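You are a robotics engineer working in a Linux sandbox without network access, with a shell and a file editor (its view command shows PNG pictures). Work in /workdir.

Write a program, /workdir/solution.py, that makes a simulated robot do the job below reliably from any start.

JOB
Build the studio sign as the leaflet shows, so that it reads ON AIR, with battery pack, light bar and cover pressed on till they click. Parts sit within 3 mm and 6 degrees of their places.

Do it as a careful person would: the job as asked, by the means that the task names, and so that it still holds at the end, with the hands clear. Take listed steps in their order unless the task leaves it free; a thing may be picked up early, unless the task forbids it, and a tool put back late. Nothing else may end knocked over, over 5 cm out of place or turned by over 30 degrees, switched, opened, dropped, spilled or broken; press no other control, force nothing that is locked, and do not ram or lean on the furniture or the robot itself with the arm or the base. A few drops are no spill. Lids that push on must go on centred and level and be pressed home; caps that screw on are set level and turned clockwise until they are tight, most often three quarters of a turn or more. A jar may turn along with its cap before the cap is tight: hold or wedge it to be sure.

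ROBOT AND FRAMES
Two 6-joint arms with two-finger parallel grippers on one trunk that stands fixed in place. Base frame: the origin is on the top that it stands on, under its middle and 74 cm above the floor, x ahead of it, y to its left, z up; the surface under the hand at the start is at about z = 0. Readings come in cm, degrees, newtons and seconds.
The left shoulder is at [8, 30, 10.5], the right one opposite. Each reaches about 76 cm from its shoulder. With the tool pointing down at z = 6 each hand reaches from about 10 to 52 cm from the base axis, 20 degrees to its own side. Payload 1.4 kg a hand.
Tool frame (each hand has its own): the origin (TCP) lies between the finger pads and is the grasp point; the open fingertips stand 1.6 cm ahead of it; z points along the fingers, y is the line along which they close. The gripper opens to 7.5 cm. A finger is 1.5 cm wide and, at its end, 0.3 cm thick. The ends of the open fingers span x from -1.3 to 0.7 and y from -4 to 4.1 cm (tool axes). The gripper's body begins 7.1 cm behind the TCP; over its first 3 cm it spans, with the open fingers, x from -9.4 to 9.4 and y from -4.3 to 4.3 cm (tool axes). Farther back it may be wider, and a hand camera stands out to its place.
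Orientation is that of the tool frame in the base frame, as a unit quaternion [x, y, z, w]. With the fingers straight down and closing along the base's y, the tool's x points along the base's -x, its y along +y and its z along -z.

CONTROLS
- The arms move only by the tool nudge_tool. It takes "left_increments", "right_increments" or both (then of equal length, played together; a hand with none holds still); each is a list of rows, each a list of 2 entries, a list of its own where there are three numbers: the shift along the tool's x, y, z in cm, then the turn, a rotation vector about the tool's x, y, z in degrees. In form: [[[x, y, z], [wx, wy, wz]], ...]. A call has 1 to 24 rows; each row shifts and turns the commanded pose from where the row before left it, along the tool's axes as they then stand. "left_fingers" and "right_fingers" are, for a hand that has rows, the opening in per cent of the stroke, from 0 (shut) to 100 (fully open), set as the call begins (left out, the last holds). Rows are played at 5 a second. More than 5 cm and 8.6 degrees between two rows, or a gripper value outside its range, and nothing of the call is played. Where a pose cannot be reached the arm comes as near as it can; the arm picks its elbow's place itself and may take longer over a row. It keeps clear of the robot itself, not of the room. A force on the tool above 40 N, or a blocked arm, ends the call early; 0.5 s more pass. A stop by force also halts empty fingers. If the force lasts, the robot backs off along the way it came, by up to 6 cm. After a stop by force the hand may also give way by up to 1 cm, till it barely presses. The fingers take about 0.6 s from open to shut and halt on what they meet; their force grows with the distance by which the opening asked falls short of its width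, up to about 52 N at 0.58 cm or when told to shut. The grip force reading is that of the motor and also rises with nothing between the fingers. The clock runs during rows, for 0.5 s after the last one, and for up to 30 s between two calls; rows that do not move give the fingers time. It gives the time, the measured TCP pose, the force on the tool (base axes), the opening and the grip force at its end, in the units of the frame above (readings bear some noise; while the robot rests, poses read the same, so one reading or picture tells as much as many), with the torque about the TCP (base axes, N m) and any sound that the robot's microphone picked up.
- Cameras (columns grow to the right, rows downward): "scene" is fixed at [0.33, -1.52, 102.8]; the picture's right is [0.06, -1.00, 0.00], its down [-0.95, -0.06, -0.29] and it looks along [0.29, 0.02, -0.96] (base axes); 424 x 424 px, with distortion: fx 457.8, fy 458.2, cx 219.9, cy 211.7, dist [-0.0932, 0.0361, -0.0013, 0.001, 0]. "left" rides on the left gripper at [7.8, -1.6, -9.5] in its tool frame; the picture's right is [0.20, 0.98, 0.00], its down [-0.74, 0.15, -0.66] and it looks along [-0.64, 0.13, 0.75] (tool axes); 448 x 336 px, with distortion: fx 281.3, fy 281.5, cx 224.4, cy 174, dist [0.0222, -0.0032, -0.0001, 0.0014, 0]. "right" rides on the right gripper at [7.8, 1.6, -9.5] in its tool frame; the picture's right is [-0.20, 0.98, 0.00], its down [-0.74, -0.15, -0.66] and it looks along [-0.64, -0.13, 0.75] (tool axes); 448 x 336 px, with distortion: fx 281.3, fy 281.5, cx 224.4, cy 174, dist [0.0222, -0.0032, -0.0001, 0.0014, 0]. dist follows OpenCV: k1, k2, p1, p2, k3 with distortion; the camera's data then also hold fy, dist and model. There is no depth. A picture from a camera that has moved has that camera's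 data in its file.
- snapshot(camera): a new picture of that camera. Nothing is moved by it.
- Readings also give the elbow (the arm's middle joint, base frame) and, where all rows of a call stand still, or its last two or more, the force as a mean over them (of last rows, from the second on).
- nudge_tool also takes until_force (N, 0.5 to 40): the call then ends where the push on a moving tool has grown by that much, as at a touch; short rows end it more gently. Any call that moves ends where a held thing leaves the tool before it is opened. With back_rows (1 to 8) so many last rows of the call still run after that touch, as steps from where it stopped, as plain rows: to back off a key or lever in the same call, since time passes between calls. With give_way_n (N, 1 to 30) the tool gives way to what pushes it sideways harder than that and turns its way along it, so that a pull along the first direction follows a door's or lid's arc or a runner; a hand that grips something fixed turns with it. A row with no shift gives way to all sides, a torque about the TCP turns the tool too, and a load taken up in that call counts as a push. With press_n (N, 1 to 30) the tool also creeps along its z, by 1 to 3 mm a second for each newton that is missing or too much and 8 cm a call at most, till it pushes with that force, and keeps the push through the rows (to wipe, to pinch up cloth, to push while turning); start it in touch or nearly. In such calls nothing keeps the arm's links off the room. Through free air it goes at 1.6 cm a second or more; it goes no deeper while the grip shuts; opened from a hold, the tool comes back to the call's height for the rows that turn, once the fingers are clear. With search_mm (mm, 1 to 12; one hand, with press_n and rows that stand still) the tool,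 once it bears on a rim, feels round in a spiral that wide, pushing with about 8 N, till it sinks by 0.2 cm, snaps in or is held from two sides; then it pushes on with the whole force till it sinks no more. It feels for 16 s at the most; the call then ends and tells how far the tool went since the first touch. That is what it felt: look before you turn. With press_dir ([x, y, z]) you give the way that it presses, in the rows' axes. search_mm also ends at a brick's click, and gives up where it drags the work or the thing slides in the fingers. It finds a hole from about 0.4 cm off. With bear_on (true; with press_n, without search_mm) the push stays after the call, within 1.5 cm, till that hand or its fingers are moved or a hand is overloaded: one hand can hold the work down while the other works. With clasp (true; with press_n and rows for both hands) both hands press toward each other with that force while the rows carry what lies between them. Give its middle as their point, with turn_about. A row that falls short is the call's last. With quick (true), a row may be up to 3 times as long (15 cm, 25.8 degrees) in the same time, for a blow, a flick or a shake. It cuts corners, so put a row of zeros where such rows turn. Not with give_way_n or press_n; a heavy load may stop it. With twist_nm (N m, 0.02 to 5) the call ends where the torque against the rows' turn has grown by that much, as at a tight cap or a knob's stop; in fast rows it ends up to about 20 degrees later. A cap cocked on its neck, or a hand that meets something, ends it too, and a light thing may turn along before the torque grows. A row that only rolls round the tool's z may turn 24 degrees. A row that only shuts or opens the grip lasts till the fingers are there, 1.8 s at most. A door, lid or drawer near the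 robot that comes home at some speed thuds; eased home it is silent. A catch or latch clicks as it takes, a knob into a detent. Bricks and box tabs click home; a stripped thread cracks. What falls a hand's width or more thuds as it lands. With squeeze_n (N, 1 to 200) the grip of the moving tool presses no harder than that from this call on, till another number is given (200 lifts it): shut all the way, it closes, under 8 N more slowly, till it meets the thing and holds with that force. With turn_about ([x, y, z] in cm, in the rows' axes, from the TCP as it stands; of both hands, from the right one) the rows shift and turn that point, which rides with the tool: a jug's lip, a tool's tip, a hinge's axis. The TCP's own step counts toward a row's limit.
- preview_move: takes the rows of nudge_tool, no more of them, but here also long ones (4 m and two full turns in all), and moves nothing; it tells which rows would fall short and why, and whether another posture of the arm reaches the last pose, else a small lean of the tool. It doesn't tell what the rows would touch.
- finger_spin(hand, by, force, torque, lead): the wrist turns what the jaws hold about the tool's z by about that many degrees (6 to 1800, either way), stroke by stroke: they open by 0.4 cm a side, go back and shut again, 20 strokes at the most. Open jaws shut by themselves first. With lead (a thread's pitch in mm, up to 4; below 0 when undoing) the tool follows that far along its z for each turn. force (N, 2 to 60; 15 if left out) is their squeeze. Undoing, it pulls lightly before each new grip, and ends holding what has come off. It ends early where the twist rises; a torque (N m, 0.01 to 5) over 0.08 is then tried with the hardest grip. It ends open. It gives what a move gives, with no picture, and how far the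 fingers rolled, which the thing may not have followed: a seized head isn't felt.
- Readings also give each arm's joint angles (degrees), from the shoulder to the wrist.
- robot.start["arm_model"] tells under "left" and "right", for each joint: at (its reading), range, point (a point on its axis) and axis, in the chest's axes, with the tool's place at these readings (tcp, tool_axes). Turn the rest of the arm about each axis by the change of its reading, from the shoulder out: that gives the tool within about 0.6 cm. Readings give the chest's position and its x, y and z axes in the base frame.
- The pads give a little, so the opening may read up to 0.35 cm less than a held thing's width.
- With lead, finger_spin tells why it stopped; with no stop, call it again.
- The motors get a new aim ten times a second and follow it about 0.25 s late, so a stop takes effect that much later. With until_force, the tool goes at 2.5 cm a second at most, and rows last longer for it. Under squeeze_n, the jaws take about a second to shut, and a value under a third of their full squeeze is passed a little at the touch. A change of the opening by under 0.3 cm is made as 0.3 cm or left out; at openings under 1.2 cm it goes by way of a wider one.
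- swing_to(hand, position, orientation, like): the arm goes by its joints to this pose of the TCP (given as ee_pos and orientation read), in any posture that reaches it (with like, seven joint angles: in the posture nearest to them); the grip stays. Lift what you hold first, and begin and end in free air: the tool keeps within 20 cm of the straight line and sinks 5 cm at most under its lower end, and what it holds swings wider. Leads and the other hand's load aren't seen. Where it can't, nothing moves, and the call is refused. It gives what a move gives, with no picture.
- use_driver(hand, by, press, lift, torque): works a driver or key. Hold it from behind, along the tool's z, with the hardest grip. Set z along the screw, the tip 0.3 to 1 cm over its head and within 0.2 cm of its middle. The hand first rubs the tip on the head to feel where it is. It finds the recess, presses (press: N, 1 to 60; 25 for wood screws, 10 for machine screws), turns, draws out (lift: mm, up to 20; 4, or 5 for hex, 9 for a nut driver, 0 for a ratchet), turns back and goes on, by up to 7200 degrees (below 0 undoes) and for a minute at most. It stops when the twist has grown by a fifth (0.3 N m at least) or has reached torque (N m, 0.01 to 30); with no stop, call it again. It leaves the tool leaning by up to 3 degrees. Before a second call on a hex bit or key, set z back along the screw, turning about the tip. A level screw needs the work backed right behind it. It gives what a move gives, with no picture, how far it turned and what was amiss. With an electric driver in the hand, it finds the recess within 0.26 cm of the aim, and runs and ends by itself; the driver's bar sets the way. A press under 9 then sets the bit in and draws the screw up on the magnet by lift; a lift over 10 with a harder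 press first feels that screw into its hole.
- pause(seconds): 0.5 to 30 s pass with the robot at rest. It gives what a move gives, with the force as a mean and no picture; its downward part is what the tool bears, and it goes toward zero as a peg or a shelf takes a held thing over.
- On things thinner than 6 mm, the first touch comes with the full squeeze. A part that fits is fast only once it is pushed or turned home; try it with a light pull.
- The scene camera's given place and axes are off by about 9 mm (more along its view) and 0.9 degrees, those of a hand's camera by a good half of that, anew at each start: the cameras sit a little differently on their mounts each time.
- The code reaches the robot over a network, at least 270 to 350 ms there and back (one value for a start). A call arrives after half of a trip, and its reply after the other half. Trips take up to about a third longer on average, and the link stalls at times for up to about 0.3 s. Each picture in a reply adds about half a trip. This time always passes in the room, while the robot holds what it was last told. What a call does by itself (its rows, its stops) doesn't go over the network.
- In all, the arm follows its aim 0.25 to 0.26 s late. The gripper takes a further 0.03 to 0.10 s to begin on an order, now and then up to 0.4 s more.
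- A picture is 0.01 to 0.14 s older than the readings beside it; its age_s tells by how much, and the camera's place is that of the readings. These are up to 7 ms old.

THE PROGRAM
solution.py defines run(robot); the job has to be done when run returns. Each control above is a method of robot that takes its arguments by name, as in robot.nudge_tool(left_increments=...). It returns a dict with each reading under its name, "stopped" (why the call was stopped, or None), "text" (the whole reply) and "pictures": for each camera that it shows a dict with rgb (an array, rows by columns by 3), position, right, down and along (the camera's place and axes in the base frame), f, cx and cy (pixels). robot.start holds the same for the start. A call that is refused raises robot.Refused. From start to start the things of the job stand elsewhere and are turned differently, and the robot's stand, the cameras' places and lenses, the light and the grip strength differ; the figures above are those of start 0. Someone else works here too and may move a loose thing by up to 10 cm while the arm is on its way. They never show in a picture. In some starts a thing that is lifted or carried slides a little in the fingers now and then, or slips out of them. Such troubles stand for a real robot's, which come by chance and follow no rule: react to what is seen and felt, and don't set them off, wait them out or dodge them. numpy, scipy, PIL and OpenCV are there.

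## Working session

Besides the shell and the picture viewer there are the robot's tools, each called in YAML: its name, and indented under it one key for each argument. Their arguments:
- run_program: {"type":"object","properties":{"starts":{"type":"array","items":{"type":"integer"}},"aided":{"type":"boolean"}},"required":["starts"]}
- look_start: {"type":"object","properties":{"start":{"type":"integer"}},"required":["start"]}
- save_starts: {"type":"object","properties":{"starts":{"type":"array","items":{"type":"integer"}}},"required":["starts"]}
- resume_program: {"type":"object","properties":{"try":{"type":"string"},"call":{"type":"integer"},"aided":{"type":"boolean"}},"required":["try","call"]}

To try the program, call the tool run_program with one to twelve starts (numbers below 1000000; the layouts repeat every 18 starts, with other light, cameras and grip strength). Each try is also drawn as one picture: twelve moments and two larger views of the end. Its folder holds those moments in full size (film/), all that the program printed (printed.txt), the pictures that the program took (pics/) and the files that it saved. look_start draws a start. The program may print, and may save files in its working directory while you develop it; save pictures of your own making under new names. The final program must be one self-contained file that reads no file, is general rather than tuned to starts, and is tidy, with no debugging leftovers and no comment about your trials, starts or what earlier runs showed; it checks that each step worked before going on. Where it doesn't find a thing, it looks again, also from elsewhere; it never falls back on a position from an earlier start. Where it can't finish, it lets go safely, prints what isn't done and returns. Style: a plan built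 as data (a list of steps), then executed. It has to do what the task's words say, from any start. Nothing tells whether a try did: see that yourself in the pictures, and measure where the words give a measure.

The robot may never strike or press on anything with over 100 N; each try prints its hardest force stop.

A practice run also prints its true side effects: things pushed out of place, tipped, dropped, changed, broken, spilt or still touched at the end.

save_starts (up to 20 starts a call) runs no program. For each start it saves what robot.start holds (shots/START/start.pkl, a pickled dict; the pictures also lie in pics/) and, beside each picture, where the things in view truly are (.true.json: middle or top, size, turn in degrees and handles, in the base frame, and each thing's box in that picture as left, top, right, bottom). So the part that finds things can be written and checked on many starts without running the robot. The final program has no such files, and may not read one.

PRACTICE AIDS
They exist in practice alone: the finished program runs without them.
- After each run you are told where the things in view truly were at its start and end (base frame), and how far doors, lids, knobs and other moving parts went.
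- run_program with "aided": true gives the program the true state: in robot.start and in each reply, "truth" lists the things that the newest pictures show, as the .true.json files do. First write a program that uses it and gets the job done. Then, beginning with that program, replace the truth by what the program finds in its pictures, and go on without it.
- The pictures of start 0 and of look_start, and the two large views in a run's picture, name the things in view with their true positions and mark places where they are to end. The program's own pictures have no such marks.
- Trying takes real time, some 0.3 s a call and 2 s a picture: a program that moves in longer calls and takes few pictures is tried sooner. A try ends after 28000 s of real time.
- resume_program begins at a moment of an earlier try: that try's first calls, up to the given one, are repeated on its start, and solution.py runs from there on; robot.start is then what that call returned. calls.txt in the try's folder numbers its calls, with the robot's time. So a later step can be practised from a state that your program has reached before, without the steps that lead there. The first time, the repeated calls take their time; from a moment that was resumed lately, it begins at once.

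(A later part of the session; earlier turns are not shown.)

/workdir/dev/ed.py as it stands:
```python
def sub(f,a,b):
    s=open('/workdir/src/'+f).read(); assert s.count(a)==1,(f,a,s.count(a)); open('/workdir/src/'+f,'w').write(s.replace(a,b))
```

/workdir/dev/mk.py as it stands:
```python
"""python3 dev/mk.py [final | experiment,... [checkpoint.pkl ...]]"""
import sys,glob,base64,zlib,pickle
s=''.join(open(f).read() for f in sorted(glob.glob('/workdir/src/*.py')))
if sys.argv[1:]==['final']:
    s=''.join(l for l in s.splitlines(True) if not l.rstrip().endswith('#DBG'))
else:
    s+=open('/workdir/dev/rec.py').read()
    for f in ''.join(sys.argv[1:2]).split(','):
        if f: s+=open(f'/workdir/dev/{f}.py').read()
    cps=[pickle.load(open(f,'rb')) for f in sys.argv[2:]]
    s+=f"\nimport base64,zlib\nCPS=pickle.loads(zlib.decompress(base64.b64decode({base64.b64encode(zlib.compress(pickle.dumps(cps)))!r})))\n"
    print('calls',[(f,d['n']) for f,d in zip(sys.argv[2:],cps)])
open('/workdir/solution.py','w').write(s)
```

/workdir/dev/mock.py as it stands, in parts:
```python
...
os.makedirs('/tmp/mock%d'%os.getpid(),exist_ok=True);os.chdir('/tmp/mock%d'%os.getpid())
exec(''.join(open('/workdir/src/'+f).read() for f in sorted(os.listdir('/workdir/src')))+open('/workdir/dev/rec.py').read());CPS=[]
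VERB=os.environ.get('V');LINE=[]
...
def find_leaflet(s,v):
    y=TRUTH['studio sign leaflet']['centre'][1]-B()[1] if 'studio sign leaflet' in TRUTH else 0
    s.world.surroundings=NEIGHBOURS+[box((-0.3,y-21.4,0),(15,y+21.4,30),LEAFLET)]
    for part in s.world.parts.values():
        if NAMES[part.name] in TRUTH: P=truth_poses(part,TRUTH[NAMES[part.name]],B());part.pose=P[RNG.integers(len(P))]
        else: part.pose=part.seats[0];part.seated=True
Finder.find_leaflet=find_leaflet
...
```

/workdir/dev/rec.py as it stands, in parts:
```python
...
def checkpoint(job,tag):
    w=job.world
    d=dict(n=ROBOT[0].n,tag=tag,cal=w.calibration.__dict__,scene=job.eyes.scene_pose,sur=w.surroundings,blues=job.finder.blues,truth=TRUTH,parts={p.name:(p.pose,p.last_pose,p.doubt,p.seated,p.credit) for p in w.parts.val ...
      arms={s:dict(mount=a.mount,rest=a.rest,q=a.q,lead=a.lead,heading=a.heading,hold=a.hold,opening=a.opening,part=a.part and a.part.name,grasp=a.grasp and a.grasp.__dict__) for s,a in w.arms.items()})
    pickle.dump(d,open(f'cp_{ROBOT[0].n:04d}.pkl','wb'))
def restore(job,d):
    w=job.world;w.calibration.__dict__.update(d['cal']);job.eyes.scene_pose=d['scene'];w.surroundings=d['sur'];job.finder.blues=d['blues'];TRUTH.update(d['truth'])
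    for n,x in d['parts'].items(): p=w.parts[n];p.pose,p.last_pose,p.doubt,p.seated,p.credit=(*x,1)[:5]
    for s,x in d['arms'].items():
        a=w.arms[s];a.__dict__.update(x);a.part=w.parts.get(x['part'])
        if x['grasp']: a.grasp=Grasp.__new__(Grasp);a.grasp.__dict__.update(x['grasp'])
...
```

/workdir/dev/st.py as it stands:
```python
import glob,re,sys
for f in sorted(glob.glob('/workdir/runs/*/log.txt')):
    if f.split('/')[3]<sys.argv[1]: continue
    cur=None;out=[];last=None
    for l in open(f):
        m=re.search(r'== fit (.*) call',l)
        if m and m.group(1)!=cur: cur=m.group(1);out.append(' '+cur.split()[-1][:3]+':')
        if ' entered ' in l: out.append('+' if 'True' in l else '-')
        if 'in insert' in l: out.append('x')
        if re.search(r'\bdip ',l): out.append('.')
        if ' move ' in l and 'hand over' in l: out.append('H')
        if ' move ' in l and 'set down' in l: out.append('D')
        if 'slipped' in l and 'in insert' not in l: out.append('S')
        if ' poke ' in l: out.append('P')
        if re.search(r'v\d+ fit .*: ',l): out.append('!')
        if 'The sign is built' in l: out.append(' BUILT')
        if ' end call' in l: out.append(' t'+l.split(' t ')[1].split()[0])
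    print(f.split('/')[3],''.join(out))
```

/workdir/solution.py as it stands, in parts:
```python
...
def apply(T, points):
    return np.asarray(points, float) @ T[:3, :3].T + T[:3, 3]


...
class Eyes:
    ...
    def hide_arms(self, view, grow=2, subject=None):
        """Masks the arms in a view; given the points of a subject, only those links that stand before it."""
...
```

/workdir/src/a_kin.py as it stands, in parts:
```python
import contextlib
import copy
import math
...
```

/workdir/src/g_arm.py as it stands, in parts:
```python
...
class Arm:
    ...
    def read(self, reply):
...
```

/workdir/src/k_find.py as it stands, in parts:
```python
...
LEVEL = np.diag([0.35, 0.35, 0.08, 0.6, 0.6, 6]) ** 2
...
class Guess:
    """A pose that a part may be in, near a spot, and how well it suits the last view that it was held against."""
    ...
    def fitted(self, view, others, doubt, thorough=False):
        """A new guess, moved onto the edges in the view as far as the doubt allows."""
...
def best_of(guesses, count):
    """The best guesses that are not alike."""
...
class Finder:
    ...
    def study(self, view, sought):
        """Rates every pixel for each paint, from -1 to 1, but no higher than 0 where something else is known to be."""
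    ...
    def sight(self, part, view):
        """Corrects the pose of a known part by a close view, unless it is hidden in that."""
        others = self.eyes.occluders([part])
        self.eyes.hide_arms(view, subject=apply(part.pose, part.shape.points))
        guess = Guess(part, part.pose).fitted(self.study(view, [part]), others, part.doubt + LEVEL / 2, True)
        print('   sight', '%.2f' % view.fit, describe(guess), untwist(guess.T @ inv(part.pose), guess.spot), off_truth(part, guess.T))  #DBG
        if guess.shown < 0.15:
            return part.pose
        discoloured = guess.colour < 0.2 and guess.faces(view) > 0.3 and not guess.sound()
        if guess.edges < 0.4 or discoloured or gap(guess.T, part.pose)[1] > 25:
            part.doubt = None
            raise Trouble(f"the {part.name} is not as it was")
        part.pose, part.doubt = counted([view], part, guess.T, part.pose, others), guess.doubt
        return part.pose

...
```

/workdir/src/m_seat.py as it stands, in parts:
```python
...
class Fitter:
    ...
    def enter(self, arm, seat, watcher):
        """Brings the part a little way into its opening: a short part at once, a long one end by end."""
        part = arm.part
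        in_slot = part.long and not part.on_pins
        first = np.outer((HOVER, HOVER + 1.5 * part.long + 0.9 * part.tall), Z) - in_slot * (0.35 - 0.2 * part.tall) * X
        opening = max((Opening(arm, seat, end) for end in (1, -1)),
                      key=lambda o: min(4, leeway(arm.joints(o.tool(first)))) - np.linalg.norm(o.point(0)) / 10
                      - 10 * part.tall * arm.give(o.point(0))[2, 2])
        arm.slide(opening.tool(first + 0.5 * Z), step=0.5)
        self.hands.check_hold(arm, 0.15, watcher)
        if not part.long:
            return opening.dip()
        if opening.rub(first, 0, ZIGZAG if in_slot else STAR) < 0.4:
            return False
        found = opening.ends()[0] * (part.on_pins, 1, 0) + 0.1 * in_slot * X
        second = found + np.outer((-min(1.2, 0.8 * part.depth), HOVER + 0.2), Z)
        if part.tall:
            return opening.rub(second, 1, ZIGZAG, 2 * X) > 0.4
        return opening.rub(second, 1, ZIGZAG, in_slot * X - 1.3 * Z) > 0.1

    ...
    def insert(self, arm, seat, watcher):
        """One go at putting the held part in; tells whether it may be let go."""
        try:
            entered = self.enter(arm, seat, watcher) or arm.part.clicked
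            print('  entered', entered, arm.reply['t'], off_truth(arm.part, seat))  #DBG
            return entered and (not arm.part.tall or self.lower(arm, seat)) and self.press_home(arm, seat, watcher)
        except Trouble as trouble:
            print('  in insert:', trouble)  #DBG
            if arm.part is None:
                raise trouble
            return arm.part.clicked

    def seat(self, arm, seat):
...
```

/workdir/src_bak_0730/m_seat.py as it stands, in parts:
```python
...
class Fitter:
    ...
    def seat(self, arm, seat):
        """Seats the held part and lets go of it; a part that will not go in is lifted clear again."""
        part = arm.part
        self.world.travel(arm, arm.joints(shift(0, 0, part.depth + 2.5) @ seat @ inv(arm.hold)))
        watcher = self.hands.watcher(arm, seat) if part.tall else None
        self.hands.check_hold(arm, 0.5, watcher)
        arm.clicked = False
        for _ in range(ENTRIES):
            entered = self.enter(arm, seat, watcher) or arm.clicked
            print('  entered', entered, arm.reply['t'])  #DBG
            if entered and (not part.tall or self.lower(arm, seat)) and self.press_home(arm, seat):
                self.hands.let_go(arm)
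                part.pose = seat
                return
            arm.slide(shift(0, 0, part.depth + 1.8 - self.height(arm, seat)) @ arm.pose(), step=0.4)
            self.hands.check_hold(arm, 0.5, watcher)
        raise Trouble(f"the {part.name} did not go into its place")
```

```bash
cd /workdir; export OMP_NUM_THREADS=1 OPENBLAS_NUM_THREADS=1; cat > /tmp/e.py <<'E'
exec(open('/workdir/dev/ed.py').read())
sub('a_kin.py','import contextlib\n','import collections\nimport contextlib\n')
sub('m_seat.py','''        try:
            entered = self.enter(arm, seat, watcher) or arm.part.clicked
''','''        part = arm.part
        try:
            entered = self.enter(arm, seat, watcher) or part.clicked
''')
sub('m_seat.py',"(not arm.part.tall or self.lower","(not part.tall or self.lower")
sub('m_seat.py','''            if arm.part is None:
                raise trouble
            return arm.part.clicked
''','''            if arm.part is None and not part.clicked:
                raise trouble
            arm.part = part
            return part.clicked
''')
s=open('/workdir/dev/rec.py').read()
s=s.replace("p.seated,p.credit) for","p.seated,p.credit,p.clicked) for").replace("p.pose,p.last_pose,p.doubt,p.seated,p.credit=(*x,1)[:5]","p.pose,p.last_pose,p.doubt,p.seated,p.credit,p.clicked=(*x,x[3] and p.clicks)[:6]")
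open('/workdir/dev/rec.py','w').write(s)
s=open('/workdir/dev/mock.py').read()
s=s.replace("else: part.pose=part.seats[0];part.seated=True","else: part.pose=part.seats[0];part.seated=part.clicked=True")
open('/workdir/dev/mock.py','w').write(s)
E
python3 /tmp/e.py; python3 /tmp/t1.py | head -14; (python3 dev/mock.py 0 1 2 3 4 5 6 7 8 > /tmp/m1.txt 2>&1 &); python3 dev/mock.py 9 10 11 12 13 14 15 16 17 > /tmp/m2.txt 2>&1; sleep 20; cat /tmp/m1.txt /tmp/m2.txt
```

```text
[19.59 24.44  0.59]
left 10.6 gc 1.1 3.3 [0.   0.87 0.5 ] tip [0.   0.05 0.6 ] lean 0 own [0.69 1.16 1.16 1.19] lee 10.9 [ 18.  17. 121.  69.  88.   4.]
left 12.2 gc 4.2 5.8 [0.26 0.97 0.  ] tip [0.   0.19 2.9 ] lean 0 own [1.24 1.11 1.03 1.12] lee 4.1 [ 58. -15. 146.  58. 102. -45.]
unleaned, ignoring own
left 3.3 gc 0.8 [0.   0.97 0.26] [0.   0.19 0.6 ] obst -0.03 other 2.00 own -1.43 lee 18.3 [ 19.   1. 132.  59.  89.   5.]
left 3.3 gc 1.1 [0.   0.87 0.5 ] [0.   0.05 0.6 ] obst -0.17 other 2.00 own 0.12 lee 11.8 [ 18.  17. 122.  68.  88.   4.]
left 5.8 gc 4.2 [-0.5   0.87  0.  ] [0.   0.05 2.9 ] obst -0.09 other 2.00 own -0.39 lee -0.5 [  -2.  -30.  150.   65.   61. -109.]
left 5.8 gc 4.0 [-0.26  0.97  0.  ] [0.   0.19 2.9 ] obst -0.09 other 2.00 own -0.40 lee -1.3 [ 22. -36. 151.  60.  76. -82.]
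left 5.8 gc 4.0 [0. 1. 0.] [0.   0.35 2.9 ] obst -0.09 other 2.00 own 0.07 lee -0.0 [ 44. -29. 150.  57.  91. -61.]
left 5.8 gc 4.2 [0.26 0.97 0.  ] [0.   0.19 2.9 ] obst -0.01 other 2.00 own 0.63 lee 3.7 [ 58. -15. 146.  57. 102. -45.]
left 5.8 gc 4.6 [0.5  0.87 0.  ] [0.   0.05 2.9 ] obst 0.10 other 2.00 own -0.91 lee 8.9 [ 66.   2. 141.  60. 108. -34.]
left 5.8 gc 4.0 [0.26 0.97 0.  ] [0.   0.19 2.9 ] obst -0.02 other 2.00 own -0.40 lee -0.0 [ 28. -33. 150.  64. 105. 104.]
left 5.8 gc 4.0 [0. 1. 0.] [0.   0.35 2.9 ] obst -0.08 other 2.00 own -0.38 lee -2.1 [  4. -35. 152.  60.  90.  79.]
left 5.8 gc 4.2 [-0.26  0.97  0.  ] [0.   0.19 2.9 ] obst -0.08 other 2.00 own -0.40 lee -1.6 [-17. -25. 152.  58.  77.  58.]
start 0 t 577 calls 195 pics 53 cpu 18 |pac rsea3 s2 |bar lhan14 lhan12 s6 |O lsea3 s2 |N lsea3 s1 |R lset9 lset8 rsea3 s2 |I lhan15 lhan8 s1 |A lhan15 lhan7 s1 |pan rsea4 s3 |cov rsea3 s2 
start 1 t 499 calls 172 pics 51 cpu 19 |pac rsea3 s2 |bar lsea8 s6 |O lsea3 s2 |N lhan17 lhan11 rhan13 s1 |R lhan10 lhan8 s2 |I lsea3 s2 |A lsea6 s2 |pan rsea4 s3 |cov rsea3 s2 
start 2 t 547 calls 192 pics 53 cpu 20 |pac rsea3 s2 |bar lhan13 lhan11 s6 |O lset10 lset8 lsea3 s2 |N lsea2 s1 |R lset9 lset8 rsea3 s2 |I lhan9 lhan8 s1 |A lsea3 s2 |pan rsea4 s3 |cov rsea3 s2 
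start 3 t 522 calls 176 pics 51 cpu 17 |pac rsea2 s1 |bar lhan14 lhan12 s6 |O lsea3 s2 |N lsea5 s1 |R lhan20 lhan10 s2 |I lhan9 lhan7 s1 |A lsea3 s2 |pan rsea4 s3 |cov rsea3 s2 
start 4 t 601 calls 208 pics 54 cpu 22 |pac rsea2 s1 |bar rhan14 rhan12 s6 |O lhan16 lhan10 s3 |N lset10 lset8 lsea3 s2 |R rset9 rset8 rsea3 s2 |I lsea6 s3 |A lset8 lset7 rsea2 s2 |pan rsea4 s3 |cov rsea4 s2 
start 5 t 473 calls 160 pics 47 cpu 18 |pac lsea3 s2 |bar rsea9 s6 |O rsea4 s3 |N lsea5 s2 |R lset9 lset8 rsea3 s2 |I lsea4 s2 |A lsea3 s2 |pan rsea4 s3 |cov rsea3 s2 
start 6 t 473 calls 166 pics 49 cpu 17 |pac rsea3 s1 |bar lhan16 lhan12 s6 |O rsea4 s3 |N rsea4 s2 |R rsea4 s2 |I rsea4 s2 |A rset10 rset8 rsea3 s2 |pan rsea11 s10 |cov rsea5 s3 
start 7 t 588 calls 199 pics 53 cpu 19 |pac rsea3 s2 |bar lhan14 lhan12 s6 |O lsea4 s2 |N lset9 lset8 lsea3 s1 |R lset9 lset8 rsea3 s2 |I lsea3 s2 |A lhan15 lhan7 s1 |pan rsea4 s3 |cov rsea3 s2 
start 8 t 543 calls 190 pics 53 cpu 21 |pac rsea3 s1 |bar rhan18 rhan16 s10 |O rsea5 s3 |N lsea4 s3 |R lset10 lset8 rsea3 s2 |I rset11 rset9 rsea3 s2 |A lset9 lset8 rsea3 s2 |pan rsea11 s10 |cov rsea5 s3 
start 9 t 497 calls 171 pics 51 cpu 17 |pac rsea2 s1 |bar lhan14 lhan12 s6 |O lsea3 s2 |N lsea2 s1 |R lhan17 lhan7 s2 |I lsea3 s2 |A lhan15 lhan7 s1 |pan rsea4 s3 |cov rsea3 s2 
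start 10 t 591 calls 200 pics 53 cpu 22 |pac rsea3 s2 |bar lhan14 lhan12 s6 |O lsea4 s2 |N lsea2 s1 |R lset10 lset8 rsea3 s2 |I lsea8 s7 |A lhan12 lhan10 rset8 rsea2 s1 |pan rsea4 s3 |cov rsea3 s2 
start 11 t 527 calls 183 pics 51 cpu 19 |pac rsea2 s1 |bar rhan17 rhan16 s10 |O rset10 rset9 rsea4 s3 |N lsea5 s3 |R rsea4 s2 |I rset10 rset9 rsea3 s2 |A rsea3 s2 |pan rsea11 s10 |cov rsea5 s3 
start 12 t 570 calls 193 pics 53 cpu 20 |pac rset9 rset7 lsea2 s1 |bar lhan15 lhan12 s6 |O lsea3 s2 |N lhan16 lhan9 s2 |R lset10 lset8 rsea3 s2 |I lsea3 s2 |A lsea4 s2 |pan rsea5 s4 |cov rsea3 s2 
start 13 t 471 calls 158 pics 47 cpu 17 |pac |bar rhan14 rhan12 s6 |O lsea3 s2 |N lsea3 s1 |R lset9 lset8 rsea3 s2 |I lsea3 s2 |A lsea4 s2 |pan rsea4 s3 |cov rsea3 s2 
start 14 t 594 calls 199 pics 55 cpu 22 |pac rsea2 s1 |bar lhan14 lhan12 s6 |O rhan11 rhan8 s2 |N lhan17 lhan9 s2 |R lset10 lset8 rsea3 s2 |I lhan13 lhan10 s4 |A lsea4 s2 |pan rsea4 s2 |cov rsea3 s2 
start 15 t 537 calls 183 pics 52 cpu 19 |pac rsea2 s1 |bar rhan14 rhan12 s6 |O lsea3 s2 |N lhan13 lhan9 s2 |R lset10 lset8 rsea3 s2 |I lsea3 s2 |A lhan9 lhan7 s1 |pan rsea4 s2 |cov rsea3 s2 
start 16 t 470 calls 163 pics 48 cpu 18 |pac rsea2 s1 |bar lhan14 lhan12 s6 |O lset11 lset8 lsea3 s2 |N lset9 lset8 lsea3 s1 |R |I lsea3 s2 |A lsea4 s2 |pan rsea4 s3 |cov rsea3 s2 
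start 17 t 513 calls 178 pics 50 cpu 20 |pac lsea3 s2 |bar lhan13 lhan11 s6 |O lsea4 s2 |N lset9 lset8 lsea3 s1 |R lset10 lset8 rsea3 s2 |I lsea4 s2 |A lsea3 s2 |pan rsea4 s2 |cov rsea3 s2 
```

```bash
cd /workdir; python3 dev/st.py 048; grep -B22 -A12 "sits too deep" runs/049_start323/log.txt | cut -c1-200 | grep -v " ends " | head -90
```

```text
048_start312  pac:..+ bar:H+ O:.+ N:.+ R:D..+ I:..+ A:..+ pan:+ cov:+ BUILT t885.0
048_start314  pac:.+ bar:HD+P O:....+ N:..+ R:D..+ I:D..+ A:D.+ pan:+ cov:+ BUILT t1351.6
048_start316  pac:.+ bar:H+P O:.+ N:.+ R:D.+ I:!.+ A:H.....+ pan:+ cov:+ BUILT t1004.3
048_start317  pac:..+ bar:H+ O:D.+ N:.+ R:.+ I:.+ A:..+ pan:+ cov:+ BUILT t836.8
048_start551  pac:...+ bar:!H-++P O:D.+ N:..+ R:..+ I:D.+ A:........-.+!!!H........-..+ pan:+ cov:+ BUILT t2042.9
048_start562  pac:....+ bar:S!HD+ O:!H.+ N:...+ R:D.+ I:.+ A:D..+ pan:+ cov:+ BUILT t1408.3
048_start583  pac:S!.+ bar:HS!H+P O:....+ N:........-....+ R:D.+ I:.......+ A:S!H..+ pan:+ cov:+ BUILT t1279.9
048_start595  pac:.+ bar:+ O:.+ N:H!H...+ R:H.....+ I:.+ A:.+ pan:+ cov:-+ BUILT t957.8
049_start320  pac:S!.+ bar:H+P O:H......+ N:H.+ R:D.+ I:H.+ A:...+ pan:+ cov:S!+ BUILT t1078.2
049_start321  pac:..+ bar:H+ O:.+ N:H..+ R:D...+ I:.+ A:H.+ pan:+ cov:+ BUILT t904.9
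049_start322  pac:..+ bar:H+P O:D.....+ N:D.+ R:D.+ I:..+ A:.+.+ pan:+ cov:+ BUILT t946.1
049_start323  pac:.+ bar:H!D+++!D+ O:.+ N:D.+ R:.+ I:..+ A:.+ pan:-+ cov:+ BUILT t1046.7
049_start324  pac:........+P bar:H+P O:.....+ N:..+ R:D.+ I:H.+ A:H.+ pan:+ cov:+ BUILT t1018.9
049_start325  pac:.+ bar:+ O:.+ N:H...+ R:H!H!H....+ I:.+ A:..+ pan:+ cov:+ BUILT t910.2
049_start326  pac:!!!!!!!!!!!! t300.5
049_start327  pac:.....+ bar:H+P O:.+ N:....+ R:!!!!!!!!!!!! t751.5
049_start328  pac:.+ bar:H+ O:H..+ N:...+ R:D.+ I:.....+ A:D.+!!!!.+ pan:+ cov:+ BUILT t1038.2
049_start329  pac:..+ bar:+P O:.+ N:....+ R:D.+ I:.+.+ A:..+ pan:+ cov:+ BUILT t939.2
049_start330  pac:.+ bar:H+P!P!P!P!P!P!P!P!P!P!P!P! t903.8
049_start331  pac:!!..+ bar:H+P!P!P!P!P!P!P!P!P!P!P!P! t709.7
v020    press 15 True [-3.52 -0.18  2.28] [-1.1, -0.6, 17.1]
v020 == fit light bar call 75 t 191.9 cpu 38
v021  pick left hand over 13.0 2.2 [0.26 0.97 0.  ] 150.3
v022    sight 0.81 | bar up[ 0.02 -1.   -0.  ] m23.0 e0.92 c0.98 s1.00 [ 0.24 -0.29 -0.32 -1.26  1.86 -0.29] truth[-0.09  0.08  0.2 ] y96 t90
v023    sight 0.83 | bar up[ 0.02 -1.    0.  ] m22.8 e0.95 c0.98 s0.90 [ 0.02 -0.2   0.   -0.13 -0.35  0.16] truth[-0.08 -0.03  0.2 ] y96 t90
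v024    sight 0.84 | bar up[ 0.01 -1.    0.  ] m23.8 e0.96 c0.96 s1.00 [ 0.04 -0.41 -0.01  0.31  0.04 -0.  ] truth[-0.1   0.18  0.21] y96 t90
v024   closed 2.2 2.08 [-0.16  0.02 -0.07 -0.3  -0.75 -1.45]
v024  move left hand over 11.1 [0.26 0.97 0.  ] 225.7
v025   hold 0.83 fit 0.89 [0.06 0.03 0.15 0.15 1.34 0.82] truth[-0.27  0.04  0.16] y41 t53
v025   glow -0.0
v026   hand-over 0.77 fit 0.71 [ 0.84  1.07 -0.09 -0.5   0.38 -0.6 ] truth[-1.19 -1.03  0.24] y41 t53
v027   hand-over 0.76 fit 0.65 [ 0.01  0.13 -0.04  0.34 -0.76  0.11] truth[-1.2  -1.16  0.18] y41 t53
v027   closed 1.4 1.32 [0.04 0.07 0.07 0.06 0.05 1.32]
v027  move right seat 5.3 [-0.26  0.   -0.97] 250.8
v027   seat at call 107
v028   hold 0.87 fit 0.64 [ 1.63  0.03 -0.79 -0.43  0.19 -0.87] truth[-0.02 -0.07 -0.04] y90 t1
v028   glow 1.0
v028 fit light bar: the light bar sits too deep in the right hand
v028 == fit light bar call 109 t None cpu 42
v028  move right set down 14.1 [-0.26  0.   -0.97] 260.0
v029   hold 0.68 fit 0.62 [-0.12 -0.02  0.11  0.1  -0.43  0.03] truth[ 0.12 -0.16  0.04] y80 t1
v029   glow 1.0
v029   down [ 0.15  0.23  0.21  0.68 -0.46  0.02]
v029  pick right seat 7.7 1.4 [-0.26  0.   -0.97] 276.1
v030    sight 0.74 | bar up[-0.01  0.    1.  ] m17.8 e0.62 c1.00 s1.00 [ 0.12  0.36 -0.05  0.52 -0.14  0.02] truth[ 0.08 -0.06  0.05] y80 t0
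v031    sight 0.74 | bar up[-0.01  0.01  1.  ] m17.5 e0.62 c1.00 s1.00 [ 0.    0.01  0.    0.01 -0.51 -0.03] truth[ 0.08 -0.07  0.05] y80 t0
```

```bash
cd /workdir; grep -A32 "sits too deep" runs/049_start323/log.txt | tail -1 >/dev/null; awk '/v031/,/== fit letter O/' runs/049_start323/log.txt | grep -v " ends \| glow " | cut -c1-170 | head -70
```

```text
v031    sight 0.74 | bar up[-0.01  0.01  1.  ] m17.5 e0.62 c1.00 s1.00 [ 0.    0.01  0.    0.01 -0.51 -0.03] truth[ 0.08 -0.07  0.05] y80 t0
v031   closed 1.4 1.32 [-0.02  0.01  0.05 -0.01  0.08  0.53]
v031  move right seat 5.3 [-0.26  0.   -0.97] 291.7
v031   seat at call 125
v032   hold 0.86 fit 0.73 [ 0.13  0.05 -0.42 -0.33  0.1  -0.72] truth[ 0.01 -0.08  0.02] y90 t0
v033   hold 0.84 fit 0.66 [ 0.03 -0.02 -0.02  0.23  0.25  0.05] truth[ 0.05 -0.09 -0.01] y90 t4
v033      hover [-0.41  0.04  0.5  -0.35  0.02  2.03]
v033      touch [-0.29 -0.04 -0.11 -0.23  0.16  1.45]
v033      rub 0 [-0.29 -0.12 -0.52 -0.23  0.04  1.  ] w 0.40 F 3.0 [0. 0. 0. 0. 0. 0.]
v033      rub 0 [-0.46  0.03 -0.88 -0.36 -0.16  1.11] w 0.51 F 3.6 [-0.03  0.11  0.   -0.03  0.    0.  ]
v033      hover [-0.11 -0.13 -0.92 -0.02 -0.03  0.94]
v033      touch [ 0.16 -0.11 -0.81  0.18 -0.13  0.03]
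v033      rub 1 [ 0.17 -0.16 -0.8   0.19 -0.16  0.01] w 0.40 F 1.4 [0. 0. 0. 0. 0. 0.]
v033      rub 1 [ 0.23 -0.14 -0.79  0.24 -0.08 -0.11] w 0.58 F 1.6 [0.   0.   0.   0.   0.18 0.  ]
v033      rub 1 [ 0.22 -0.2  -0.78  0.23 -0.42 -0.17] w 0.51 F 2.0 [0.   0.   0.   0.   0.26 0.  ]
v033      rub 1 [ 0.27 -0.18 -0.73  0.28 -0.01 -0.24] w 0.70 F 2.1 [0.   0.   0.   0.   0.45 0.  ]
v033      rub 1 [ 0.21 -0.17 -0.72  0.22 -0.29 -0.27] w 0.74 F 2.1 [0.   0.   0.   0.   0.42 0.  ]
v033      rub 1 [ 0.31 -0.23 -0.66  0.31  0.07 -0.4 ] w 0.95 F 2.1 [0.   0.   0.   0.   0.62 0.  ]
v033      rub 1 [ 0.24 -0.15 -0.67  0.24 -0.37 -0.38] w 1.00 F 2.1 [0.   0.   0.   0.   0.58 0.  ]
v033      rub 1 [ 0.34 -0.24 -0.59  0.34  0.15 -0.52] w 1.22 F 2.1 [0.  0.  0.  0.  0.8 0. ]
v033      rub 1 [ 0.21 -0.09 -0.67  0.22 -0.39 -0.39] w 1.30 F 2.1 [0.   0.   0.   0.   0.71 0.  ]
v033   entered True 330.7 truth[ 0.02 -0.1   0.5 ] y90 t2
v033    press 15 False [-7.03 -0.29  2.58] [-2.8, 0.7, 18.7]
v033    press 21 False [-7.33 -0.6   2.15] [-0.5, 1.4, 22.0]
v033    press 26 False [-7.41 -0.64  2.11] [-0.5, 2.0, 27.8]
v034   hold 0.81 fit 0.67 [ 0.02  0.   -0.04 -0.01 -1.01  0.32] truth[0.04 0.03 0.04] y90 t2
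v034    height 0.82 apart 0.84 truth[ 0.02 -0.1   0.5 ] y90 t2
v036   hold 0.84 0.83 fit 0.71 [-0.02 -0.02  0.03 -0.03  0.52  0.19] truth[0.03 0.   0.06] y90 t2
v038   hold 0.82 0.83 fit 0.65 [ 0.06  0.02 -0.08  0.05  0.6   0.03] truth[ 0.02  0.   -0.04] y90 t5
v038      hover [-0.43 -0.03  0.56 -0.37  0.16  2.21]
v038      touch [-0.36 -0.11 -0.   -0.31  0.01  1.51]
v038      rub 0 [-0.31 -0.17 -0.46 -0.26 -0.09  1.07] w 0.40 F 3.0 [0. 0. 0. 0. 0. 0.]
v038      rub 0 [-0.35 -0.02 -0.74 -0.26 -0.18  1.14] w 0.53 F 3.6 [-0.02  0.13  0.   -0.02  0.    0.  ]
v038      hover [-0.27 -0.16 -0.76 -0.18 -0.07  1.15]
v038      touch [ 0.22 -0.17 -0.72  0.24 -0.15  0.1 ]
v038      rub 1 [ 0.23 -0.24 -0.71  0.25 -0.23  0.08] w 0.40 F 1.4 [0. 0. 0. 0. 0. 0.]
v038      rub 1 [ 0.26 -0.21 -0.69  0.27 -0.13 -0.02] w 0.58 F 1.6 [0.   0.   0.   0.   0.18 0.  ]
v038      rub 1 [ 0.27 -0.15 -0.7   0.28 -0.36 -0.02] w 0.56 F 2.0 [0.  0.  0.  0.  0.2 0. ]
v038      rub 1 [ 0.35 -0.23 -0.64  0.35  0.   -0.15] w 0.73 F 2.1 [0.   0.   0.   0.   0.37 0.  ]
v038      rub 1 [ 0.23 -0.2  -0.65  0.24 -0.31 -0.16] w 0.78 F 2.1 [0.   0.   0.   0.   0.31 0.  ]
v038      rub 1 [ 0.36 -0.28 -0.58  0.37  0.09 -0.28] w 0.95 F 2.1 [0.   0.   0.   0.   0.48 0.  ]
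v038      rub 1 [ 0.28 -0.19 -0.6   0.28 -0.32 -0.2 ] w 1.05 F 2.1 [0.   0.   0.   0.   0.38 0.  ]
v038      rub 1 [ 0.39 -0.3  -0.57  0.4   0.18 -0.33] w 1.23 F 2.1 [0.   0.   0.   0.   0.56 0.  ]
v038      rub 1 [ 0.28 -0.13 -0.63  0.29 -0.38 -0.19] w 1.30 F 2.1 [0.   0.   0.   0.   0.44 0.  ]
v038   entered True 382.3 truth[ 0.02 -0.1   0.5 ] y90 t3
v038    press 15 False [-7.05 -0.36  2.7 ] [-0.6, 0.2, 18.3]
v038    press 21 False [-7.34 -0.65  2.29] [0.0, 1.2, 22.4]
v038    press 26 False [-7.43 -0.71  2.19] [-1.0, 1.2, 28.2]
v040   hold 0.80 0.81 fit 0.75 [-0.07 -0.01  0.13 -0.1  -1.11  0.01] truth[ 0.04 -0.01  0.09] y90 t3
v040    height 0.85 apart 0.87 truth[ 0.02 -0.1   0.5 ] y90 t3
v042   hold 0.85 0.82 fit 0.71 [-0.01 -0.01 -0.05  0.16  0.28  0.11] truth[ 0.06  0.02 -0.02] y90 t3
v044   hold 0.81 0.83 fit 0.64 [-0.01  0.01  0.   -0.11 -0.01 -0.04] truth[ 0.08 -0.07  0.  ] y90 t5
v044      hover [-0.49 -0.05  0.59 -0.42 -0.06  2.2 ]
v044      touch [-0.36 -0.09  0.01 -0.3   0.05  1.55]
v044      rub 0 [-0.3  -0.13 -0.35 -0.24 -0.02  1.18] w 0.40 F 3.0 [0. 0. 0. 0. 0. 0.]
v044      rub 0 [-0.41  0.   -0.67 -0.32 -0.18  1.21] w 0.52 F 3.6 [-0.02  0.12  0.   -0.02  0.    0.  ]
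v044      hover [ 0.02 -0.17 -0.78  0.09 -0.09  0.89]
v044      touch [ 0.15 -0.17 -0.79  0.16 -0.15  0.  ]
v044      rub 1 [ 0.15 -0.23 -0.79  0.16 -0.25 -0.02] w 0.40 F 1.4 [0. 0. 0. 0. 0. 0.]
v044      rub 1 [ 0.24 -0.18 -0.79  0.25 -0.11 -0.07] w 0.58 F 1.7 [0.   0.   0.   0.   0.18 0.  ]
v044      rub 1 [ 0.22 -0.26 -0.77  0.23 -0.43 -0.13] w 0.51 F 2.0 [0.   0.   0.   0.   0.25 0.  ]
v044      rub 1 [ 0.27 -0.24 -0.74  0.28  0.01 -0.25] w 0.69 F 2.1 [0.   0.   0.   0.   0.42 0.  ]
v044      rub 1 [ 0.21 -0.23 -0.74  0.22 -0.29 -0.23] w 0.74 F 2.1 [0.   0.   0.   0.   0.37 0.  ]
v044      rub 1 [ 0.32 -0.25 -0.66  0.33  0.09 -0.37] w 0.92 F 2.1 [0.   0.   0.   0.   0.55 0.  ]
v044      rub 1 [ 0.25 -0.2  -0.7   0.25 -0.3  -0.32] w 1.02 F 2.1 [0.   0.   0.   0.   0.45 0.  ]
v044      rub 1 [ 0.32 -0.31 -0.64  0.33  0.15 -0.45] w 1.22 F 2.1 [0.   0.   0.   0.   0.65 0.  ]
v044      rub 1 [ 0.22 -0.14 -0.69  0.22 -0.34 -0.34] w 1.30 F 2.1 [0.   0.   0.   0.   0.52 0.  ]
v044   entered True 429.5 truth[ 0.02 -0.1   0.4 ] y90 t2
v044    press 15 False [-7.03 -0.3   2.6 ] [-0.4, 1.2, 17.4]
v044    press 21 False [-7.32 -0.55  2.21] [-0.7, 2.4, 20.9]
```

```bash
cd /workdir; awk '/== fit letter R/,/== fit letter I/' runs/049_start325/log.txt | cut -c1-170 | head -30; echo; awk '/== fit letter A/,/== fit red/' runs/049_start328/log.txt | cut -c1-210 | head -60
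```

```text
v044 == fit letter R call 189 t None cpu 51
v045  pick left hand over 11.6 3.3 [ 0. -1.  0.] 371.8
v046    sight 0.82 | R up[ 0.  1. -0.] m24.5 e0.76 c0.97 s1.00 [-0.   -0.11  0.09  0.52 -0.22  0.17] truth[-0.05 -0.05 -0.09] y146 t91
v047    sight 0.73 | R up[ 0.  1. -0.] m24.2 e0.77 c0.99 s1.00 [-0.01  0.01  0.02  0.21  0.13 -0.06] truth[-0.04 -0.06 -0.1 ] y146 t91
v047   closed 3.3 3.26 [ 0.3  -0.84 -0.11  3.23  2.18  0.5 ]
v047  move left hand over 8.6 [ 0. -1.  0.] 435.9
v048   hold 0.67 fit 0.28 [-0.  0.  0.  0.  0.  0.] truth[ 0.19 -0.27  0.06] y-27 t35
v049   hand-over 0.77 fit 0.45 [ 0.15 -0.38 -0.03 -2.75  0.79  2.11] truth[-0.05  0.12 -0.09] y-28 t35
v049 fit letter R: the letter R is not clearly seen in the left hand
v049 == fit letter R call 210 t None cpu 53
v049  move left hand over 8.8 [ 0. -1.  0.] 452.9
v050   narrow 0.34 wide 0.40 0.25
v050   hold 0.70 fit 0.40 [-0.  0.  0.  0.  0.  0.] truth[ 0.17 -0.29  0.04] y-29 t32
v051   hand-over 0.79 fit 0.39 [ 0.25 -0.1  -0.24  0.62 -0.1  -0.03] truth[-0.08 -0.18  0.48] y-29 t32
v051 fit letter R: the letter R is not clearly seen in the left hand
v051 == fit letter R call 218 t None cpu 55
v051  move left hand over 10.1 [ 0. -1.  0.] 475.3
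v052   hold 0.68 fit 0.37 [-0.  0.  0.  0.  0.  0.] truth[ 0.17 -0.19  0.09] y-29 t32
v053   hand-over 0.79 fit 0.46 [ 0.29 -0.21  0.04 -3.15  1.06  1.78] truth[-0.11  0.03  0.05] y-29 t32
v054   hand-over 0.79 fit 0.56 [ 0.02  0.06 -0.11  1.06 -0.63  0.3 ] truth[-0.13  0.07  0.16] y-29 t32
v055   hand-over 0.76 fit 0.47 [-0.01  0.04  0.02 -0.09  0.26  0.24] truth[-0.12  0.03  0.14] y-29 t32
v055   closed 1.15 1.06 [ 0.   -0.04  0.04  0.31  0.01 -0.02]
v055  move right seat 1.5 [ 0.  0. -1.] 518.9
v055   seat at call 235
v056   hold 0.71 fit 0.51 [-0.33 -0.06 -0.11  0.2  -2.3  -0.17] truth[-0.01 -0.04  0.13] y-90 t6
v057   narrow 0.51 wide 0.58 0.25
v057   hold 0.72 fit 0.58 [-0.03  0.04 -0.22 -0.23 -4.    0.07] truth[-0.01  0.04 -0.02] y-90 t3
v057      dip [-0. -0.] [-0.07 -0.01  0.03 -0.07 -0.01  0.04]
v057        push 5 -0.11
v057      dip [ 0.06 -0.  ] [-0.23 -0.07  0.03 -0.23 -0.07  0.04]

v063 == fit letter A call 296 t None cpu 65
v064  pick left set down 8.3 1.15 [-0.26  0.   -0.97] 648.1
v065    sight 0.81 | A up[0.01 0.   1.  ] m13.0 e0.64 c0.99 s1.00 [-0.19 -0.05  0.09 -0.39  0.2  -1.55] truth[ 0.14  0.02 -0.16] y175 t0
v066    sight 0.79 | A up[0. 0. 1.] m13.4 e0.70 c0.98 s1.00 [-0.08  0.01  0.08  0.04 -0.2   0.92] truth[ 0.22  0.01 -0.25] y175 t0
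v066   closed 1.15 1.02 [ 0.07 -0.05  0.04  0.18 -0.07 -0.37]
v066  move left set down 7.3 [-0.26  0.   -0.97] 665.6
v067   hold 0.63 fit 0.54 [-0.03  0.    0.05  0.04 -0.23  0.11] truth[ 0.16 -0.19 -0.12] y100 t1
v067   down [ 0.01 -0.08  0.18 -0.31 -0.   -0.12]
v067  pick right seat 2.4 1.15 [ 0.26  0.   -0.97] 585.6
v068    sight 0.61 | A up[-0.02  0.01  1.  ] m11.6 e0.56 c0.97 s1.00 [-0.01 -0.38  0.13 -1.23  0.24  0.83] truth[ 0.11  0.08 -0.11] y100 t0
v068   closed 1.15 1.02 [-0.02  0.08 -0.07  0.02 -0.26  0.05]
v068  move right seat 1.4 [ 0.26  0.   -0.97] 705.6
v068   seat at call 322
v069   hold 0.75 fit 0.57 [ 0.2  -0.01  0.27  0.06 -0.58 -0.17] truth[0.02 0.3  0.44] y90 t2
v070   hold 0.72 fit 0.49 [ 0.14  0.08  0.06 -0.42  0.57  0.35] truth[0.13 0.45 0.48] y90 t1
v070      dip [-0. -0.] [ 0.09 -0.06 -0.54  0.09 -0.05 -0.55]
v070   entered True 715.8 truth[0.02 0.4  1.01] y90 t1
v070    seat push 5 0.44
v070    seat push 9 0.41
v071   narrow 0.51 wide 0.54 0.25
v071   hold 0.73 fit 0.54 [-0.2  -0.02  0.38  0.12 -1.65 -0.13] truth[0.13 0.2  0.87] y90 t1
v071    height 0.20 apart 0.35 truth[0.12 0.4  1.01] y90 t1
v072   confirm right 0.71 | A up[ 0. -0.  1.] m-0.9 e0.28 c0.51 s0.85 [-0.02 -0.1  -0.19 -0.03  0.28  0.03] apart 0.22 truth[ 0.02 -0.5   0.42] y90 t20
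v073    inspect right 0.71 [-10.12  -1.1    5.08] | A up[-0.34  0.03  0.94] m7.9 e0.74 c0.97 s0.99 | A up[ 0.    1.   -0.01] m1.2 e0.32 c0.81 s0.88 f0.61
v073   found letter A credit 1.00 truth[ 0.16  0.1  -0.23] y90 t20
v073 fit letter A: the letter A is not in its place
v073 == fit letter A call 338 t None cpu 72
v075    inspect right 0.72 [-10.26  -1.7    5.73] | A up[-0.34  0.03  0.94] m7.4 e0.75 c1.00 s0.98 | A up[ 0.    1.   -0.01] m0.6 e0.32 c0.62 s0.83 f0.59
v075   found letter A credit 1.00 truth[ 0.17  0.12 -0.24] y90 t20
v075  pick right seat 3.2 1.15 [ 0.  0. -1.] 740.3
v076    sight 0.70 | A up[-0.34  0.03  0.94] m0.8 e0.63 c-0.14 s0.97 [-0.82  0.11  0.26 -0.14  0.06 -0.95] truth[ 0.99  0.02 -0.5 ] y90 t20
v077    sight 0.67 | A up[-0.33  0.08  0.94] m0.1 e0.55 c-0.14 s0.99 [-0.2   0.3   0.16 -0.4  -2.47 -1.86] truth[ 1.18 -0.28 -0.66] y90 t20
v078    sight 0.63 | A up[-0.33  0.11  0.94] m-1.7 e0.37 c-0.21 s0.99 [-0.26 -0.19  0.   -0.09 -2.12 -1.34] truth[ 1.44 -0.09 -0.67] y90 t20
v078 fit letter A: the letter A is not as it was
v078 == fit letter A call 348 t None cpu 75
v080    inspect right 0.69 [-11.28  -1.32   6.16] | A up[ 0.33 -0.04  0.94] m7.9 e0.71 c0.91 s0.96 | A up[-0.33  0.07  0.94] m0.6 e0.40 c0.10 s1.00 f0.76
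v080   found letter A credit 1.00 truth[ 0.11  0.11 -0.13] y90 t20
v080  pick right seat 3.2 1.15 [ 0.  0. -1.] 759.1
v081    sight 0.70 | A up[ 0.33 -0.04  0.94] m0.9 e0.68 c-0.12 s0.96 [-0.87 -0.18  0.12 -0.34  0.37 -0.96] truth[ 0.98  0.29 -0.24] y90 t20
v082    sight 0.68 | A up[ 0.32 -0.07  0.94] m0.2 e0.55 c-0.15 s0.99 [-0.17  0.01  0.04 -0.48 -1.76 -1.93] truth[ 1.15  0.28 -0.29] y90 t20
v083    sight 0.61 | A up[ 0.31 -0.09  0.95] m-2.3 e0.35 c-0.31 s0.96 [-0.21  0.01  0.09 -0.71 -1.42 -3.42] truth[ 1.36  0.27 -0.37] y90 t20
v083 fit letter A: the letter A is not as it was
v083 == fit letter A call 359 t None cpu 78
v085    inspect right 0.66 [-11.25  -1.88   5.79] | A up[-0.35 -0.01  0.94] m8.6 e0.70 c0.60 s0.99 | A up[ 0. -0.  1.] m0.7 e0.15 c0.66 s0.65 f0.39
v086    inspect right 0.70 [-10.01  -1.83   5.74] | A up[-0.35  0.    0.94] m7.1 e0.66 c0.96 s0.93 | A up[ 0.98  0.08 -0.2 ] m1.4 e0.54 c0.99 s1.00 f0.88
v086   found letter A credit 1.00 truth[ 0.14  0.12 -0.12] y90 t20
v086  pick right seat 3.1 1.15 [ 0.  0. -1.] 785.8
v087    sight 0.71 | A up[-0.35 -0.02  0.94] m0.0 e0.68 c-0.35 s0.83 [-0.67 -0.18  0.05 -0.01  0.95 -2.19] truth[ 0.81  0.3  -0.16] y90 t20
v088    sight 0.66 | A up[-0.35  0.02  0.94] m0.3 e0.59 c-0.19 s0.97 [-0.21 -0.42  0.02 -0.17 -2.22 -0.93] truth[ 1.02  0.72 -0.18] y90 t20
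v089    sight 0.65 | A up[-0.35  0.04  0.94] m-1.4 e0.41 c-0.28 s0.97 [-0.15  0.37  0.07  0.13 -1.22 -2.51] truth[ 1.17  0.35 -0.25] y90 t20
v089 fit letter A: something is in the way of the right hand
v089 == fit letter A call 377 t 804.3 cpu 81
v091    inspect right 0.61 [-11.27  -1.95   5.75] | A up[-0.36  0.06  0.93] m6.3 e0.67 c0.79 s0.95 | A up[ 0.03 -0.1   0.99] m0.4 e0.50 c0.26 s1.00 f0.84
v091   found letter A credit 1.00 truth[ 0.2   0.07 -0.12] y90 t20
v091  pick right seat 5.9 1.15 [ 0.26  0.   -0.97] 810.6
v092    sight 0.71 | A up[-0.35  0.08  0.93] m2.6 e0.71 c0.77 s0.82 [-0.09 -0.19  0.05 -0.49 -1.48 -2.65] truth[ 0.29  0.26 -0.17] y90 t20
v092   closed 1.15 1.02 [-0.01  0.06  0.09  0.32 -0.08  0.01]
v092  move right seat 4.3 [ 0.26  0.   -0.97] 826.2
v092   seat at call 388
v093   narrow 0.51 wide 0.56 0.25
```

```bash
cd /workdir; export OMP_NUM_THREADS=1 OPENBLAS_NUM_THREADS=1; cat > /tmp/e.py <<'E'
exec(open('/workdir/dev/ed.py').read())
sub('k_find.py','''        self.eyes.hide_arms(view, subject=apply(part.pose, part.shape.points))
        guess = Guess(part, part.pose).fitted(self.study(view, [part]), others, part.doubt + LEVEL / 2, True)
''','''        self.study(self.eyes.hide_arms(view, subject=apply(part.pose, part.shape.points)), [part])
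        guess = best_of([Guess(part, part.pose).fitted(view, others, part.doubt + LEVEL / 2, wide) for wide in (True, False)], 1)[0]
''')
E
python3 /tmp/e.py; python3 dev/mk.py; python3 -c "import ast;ast.parse(open('/workdir/solution.py').read())"
```

```text
calls []
```

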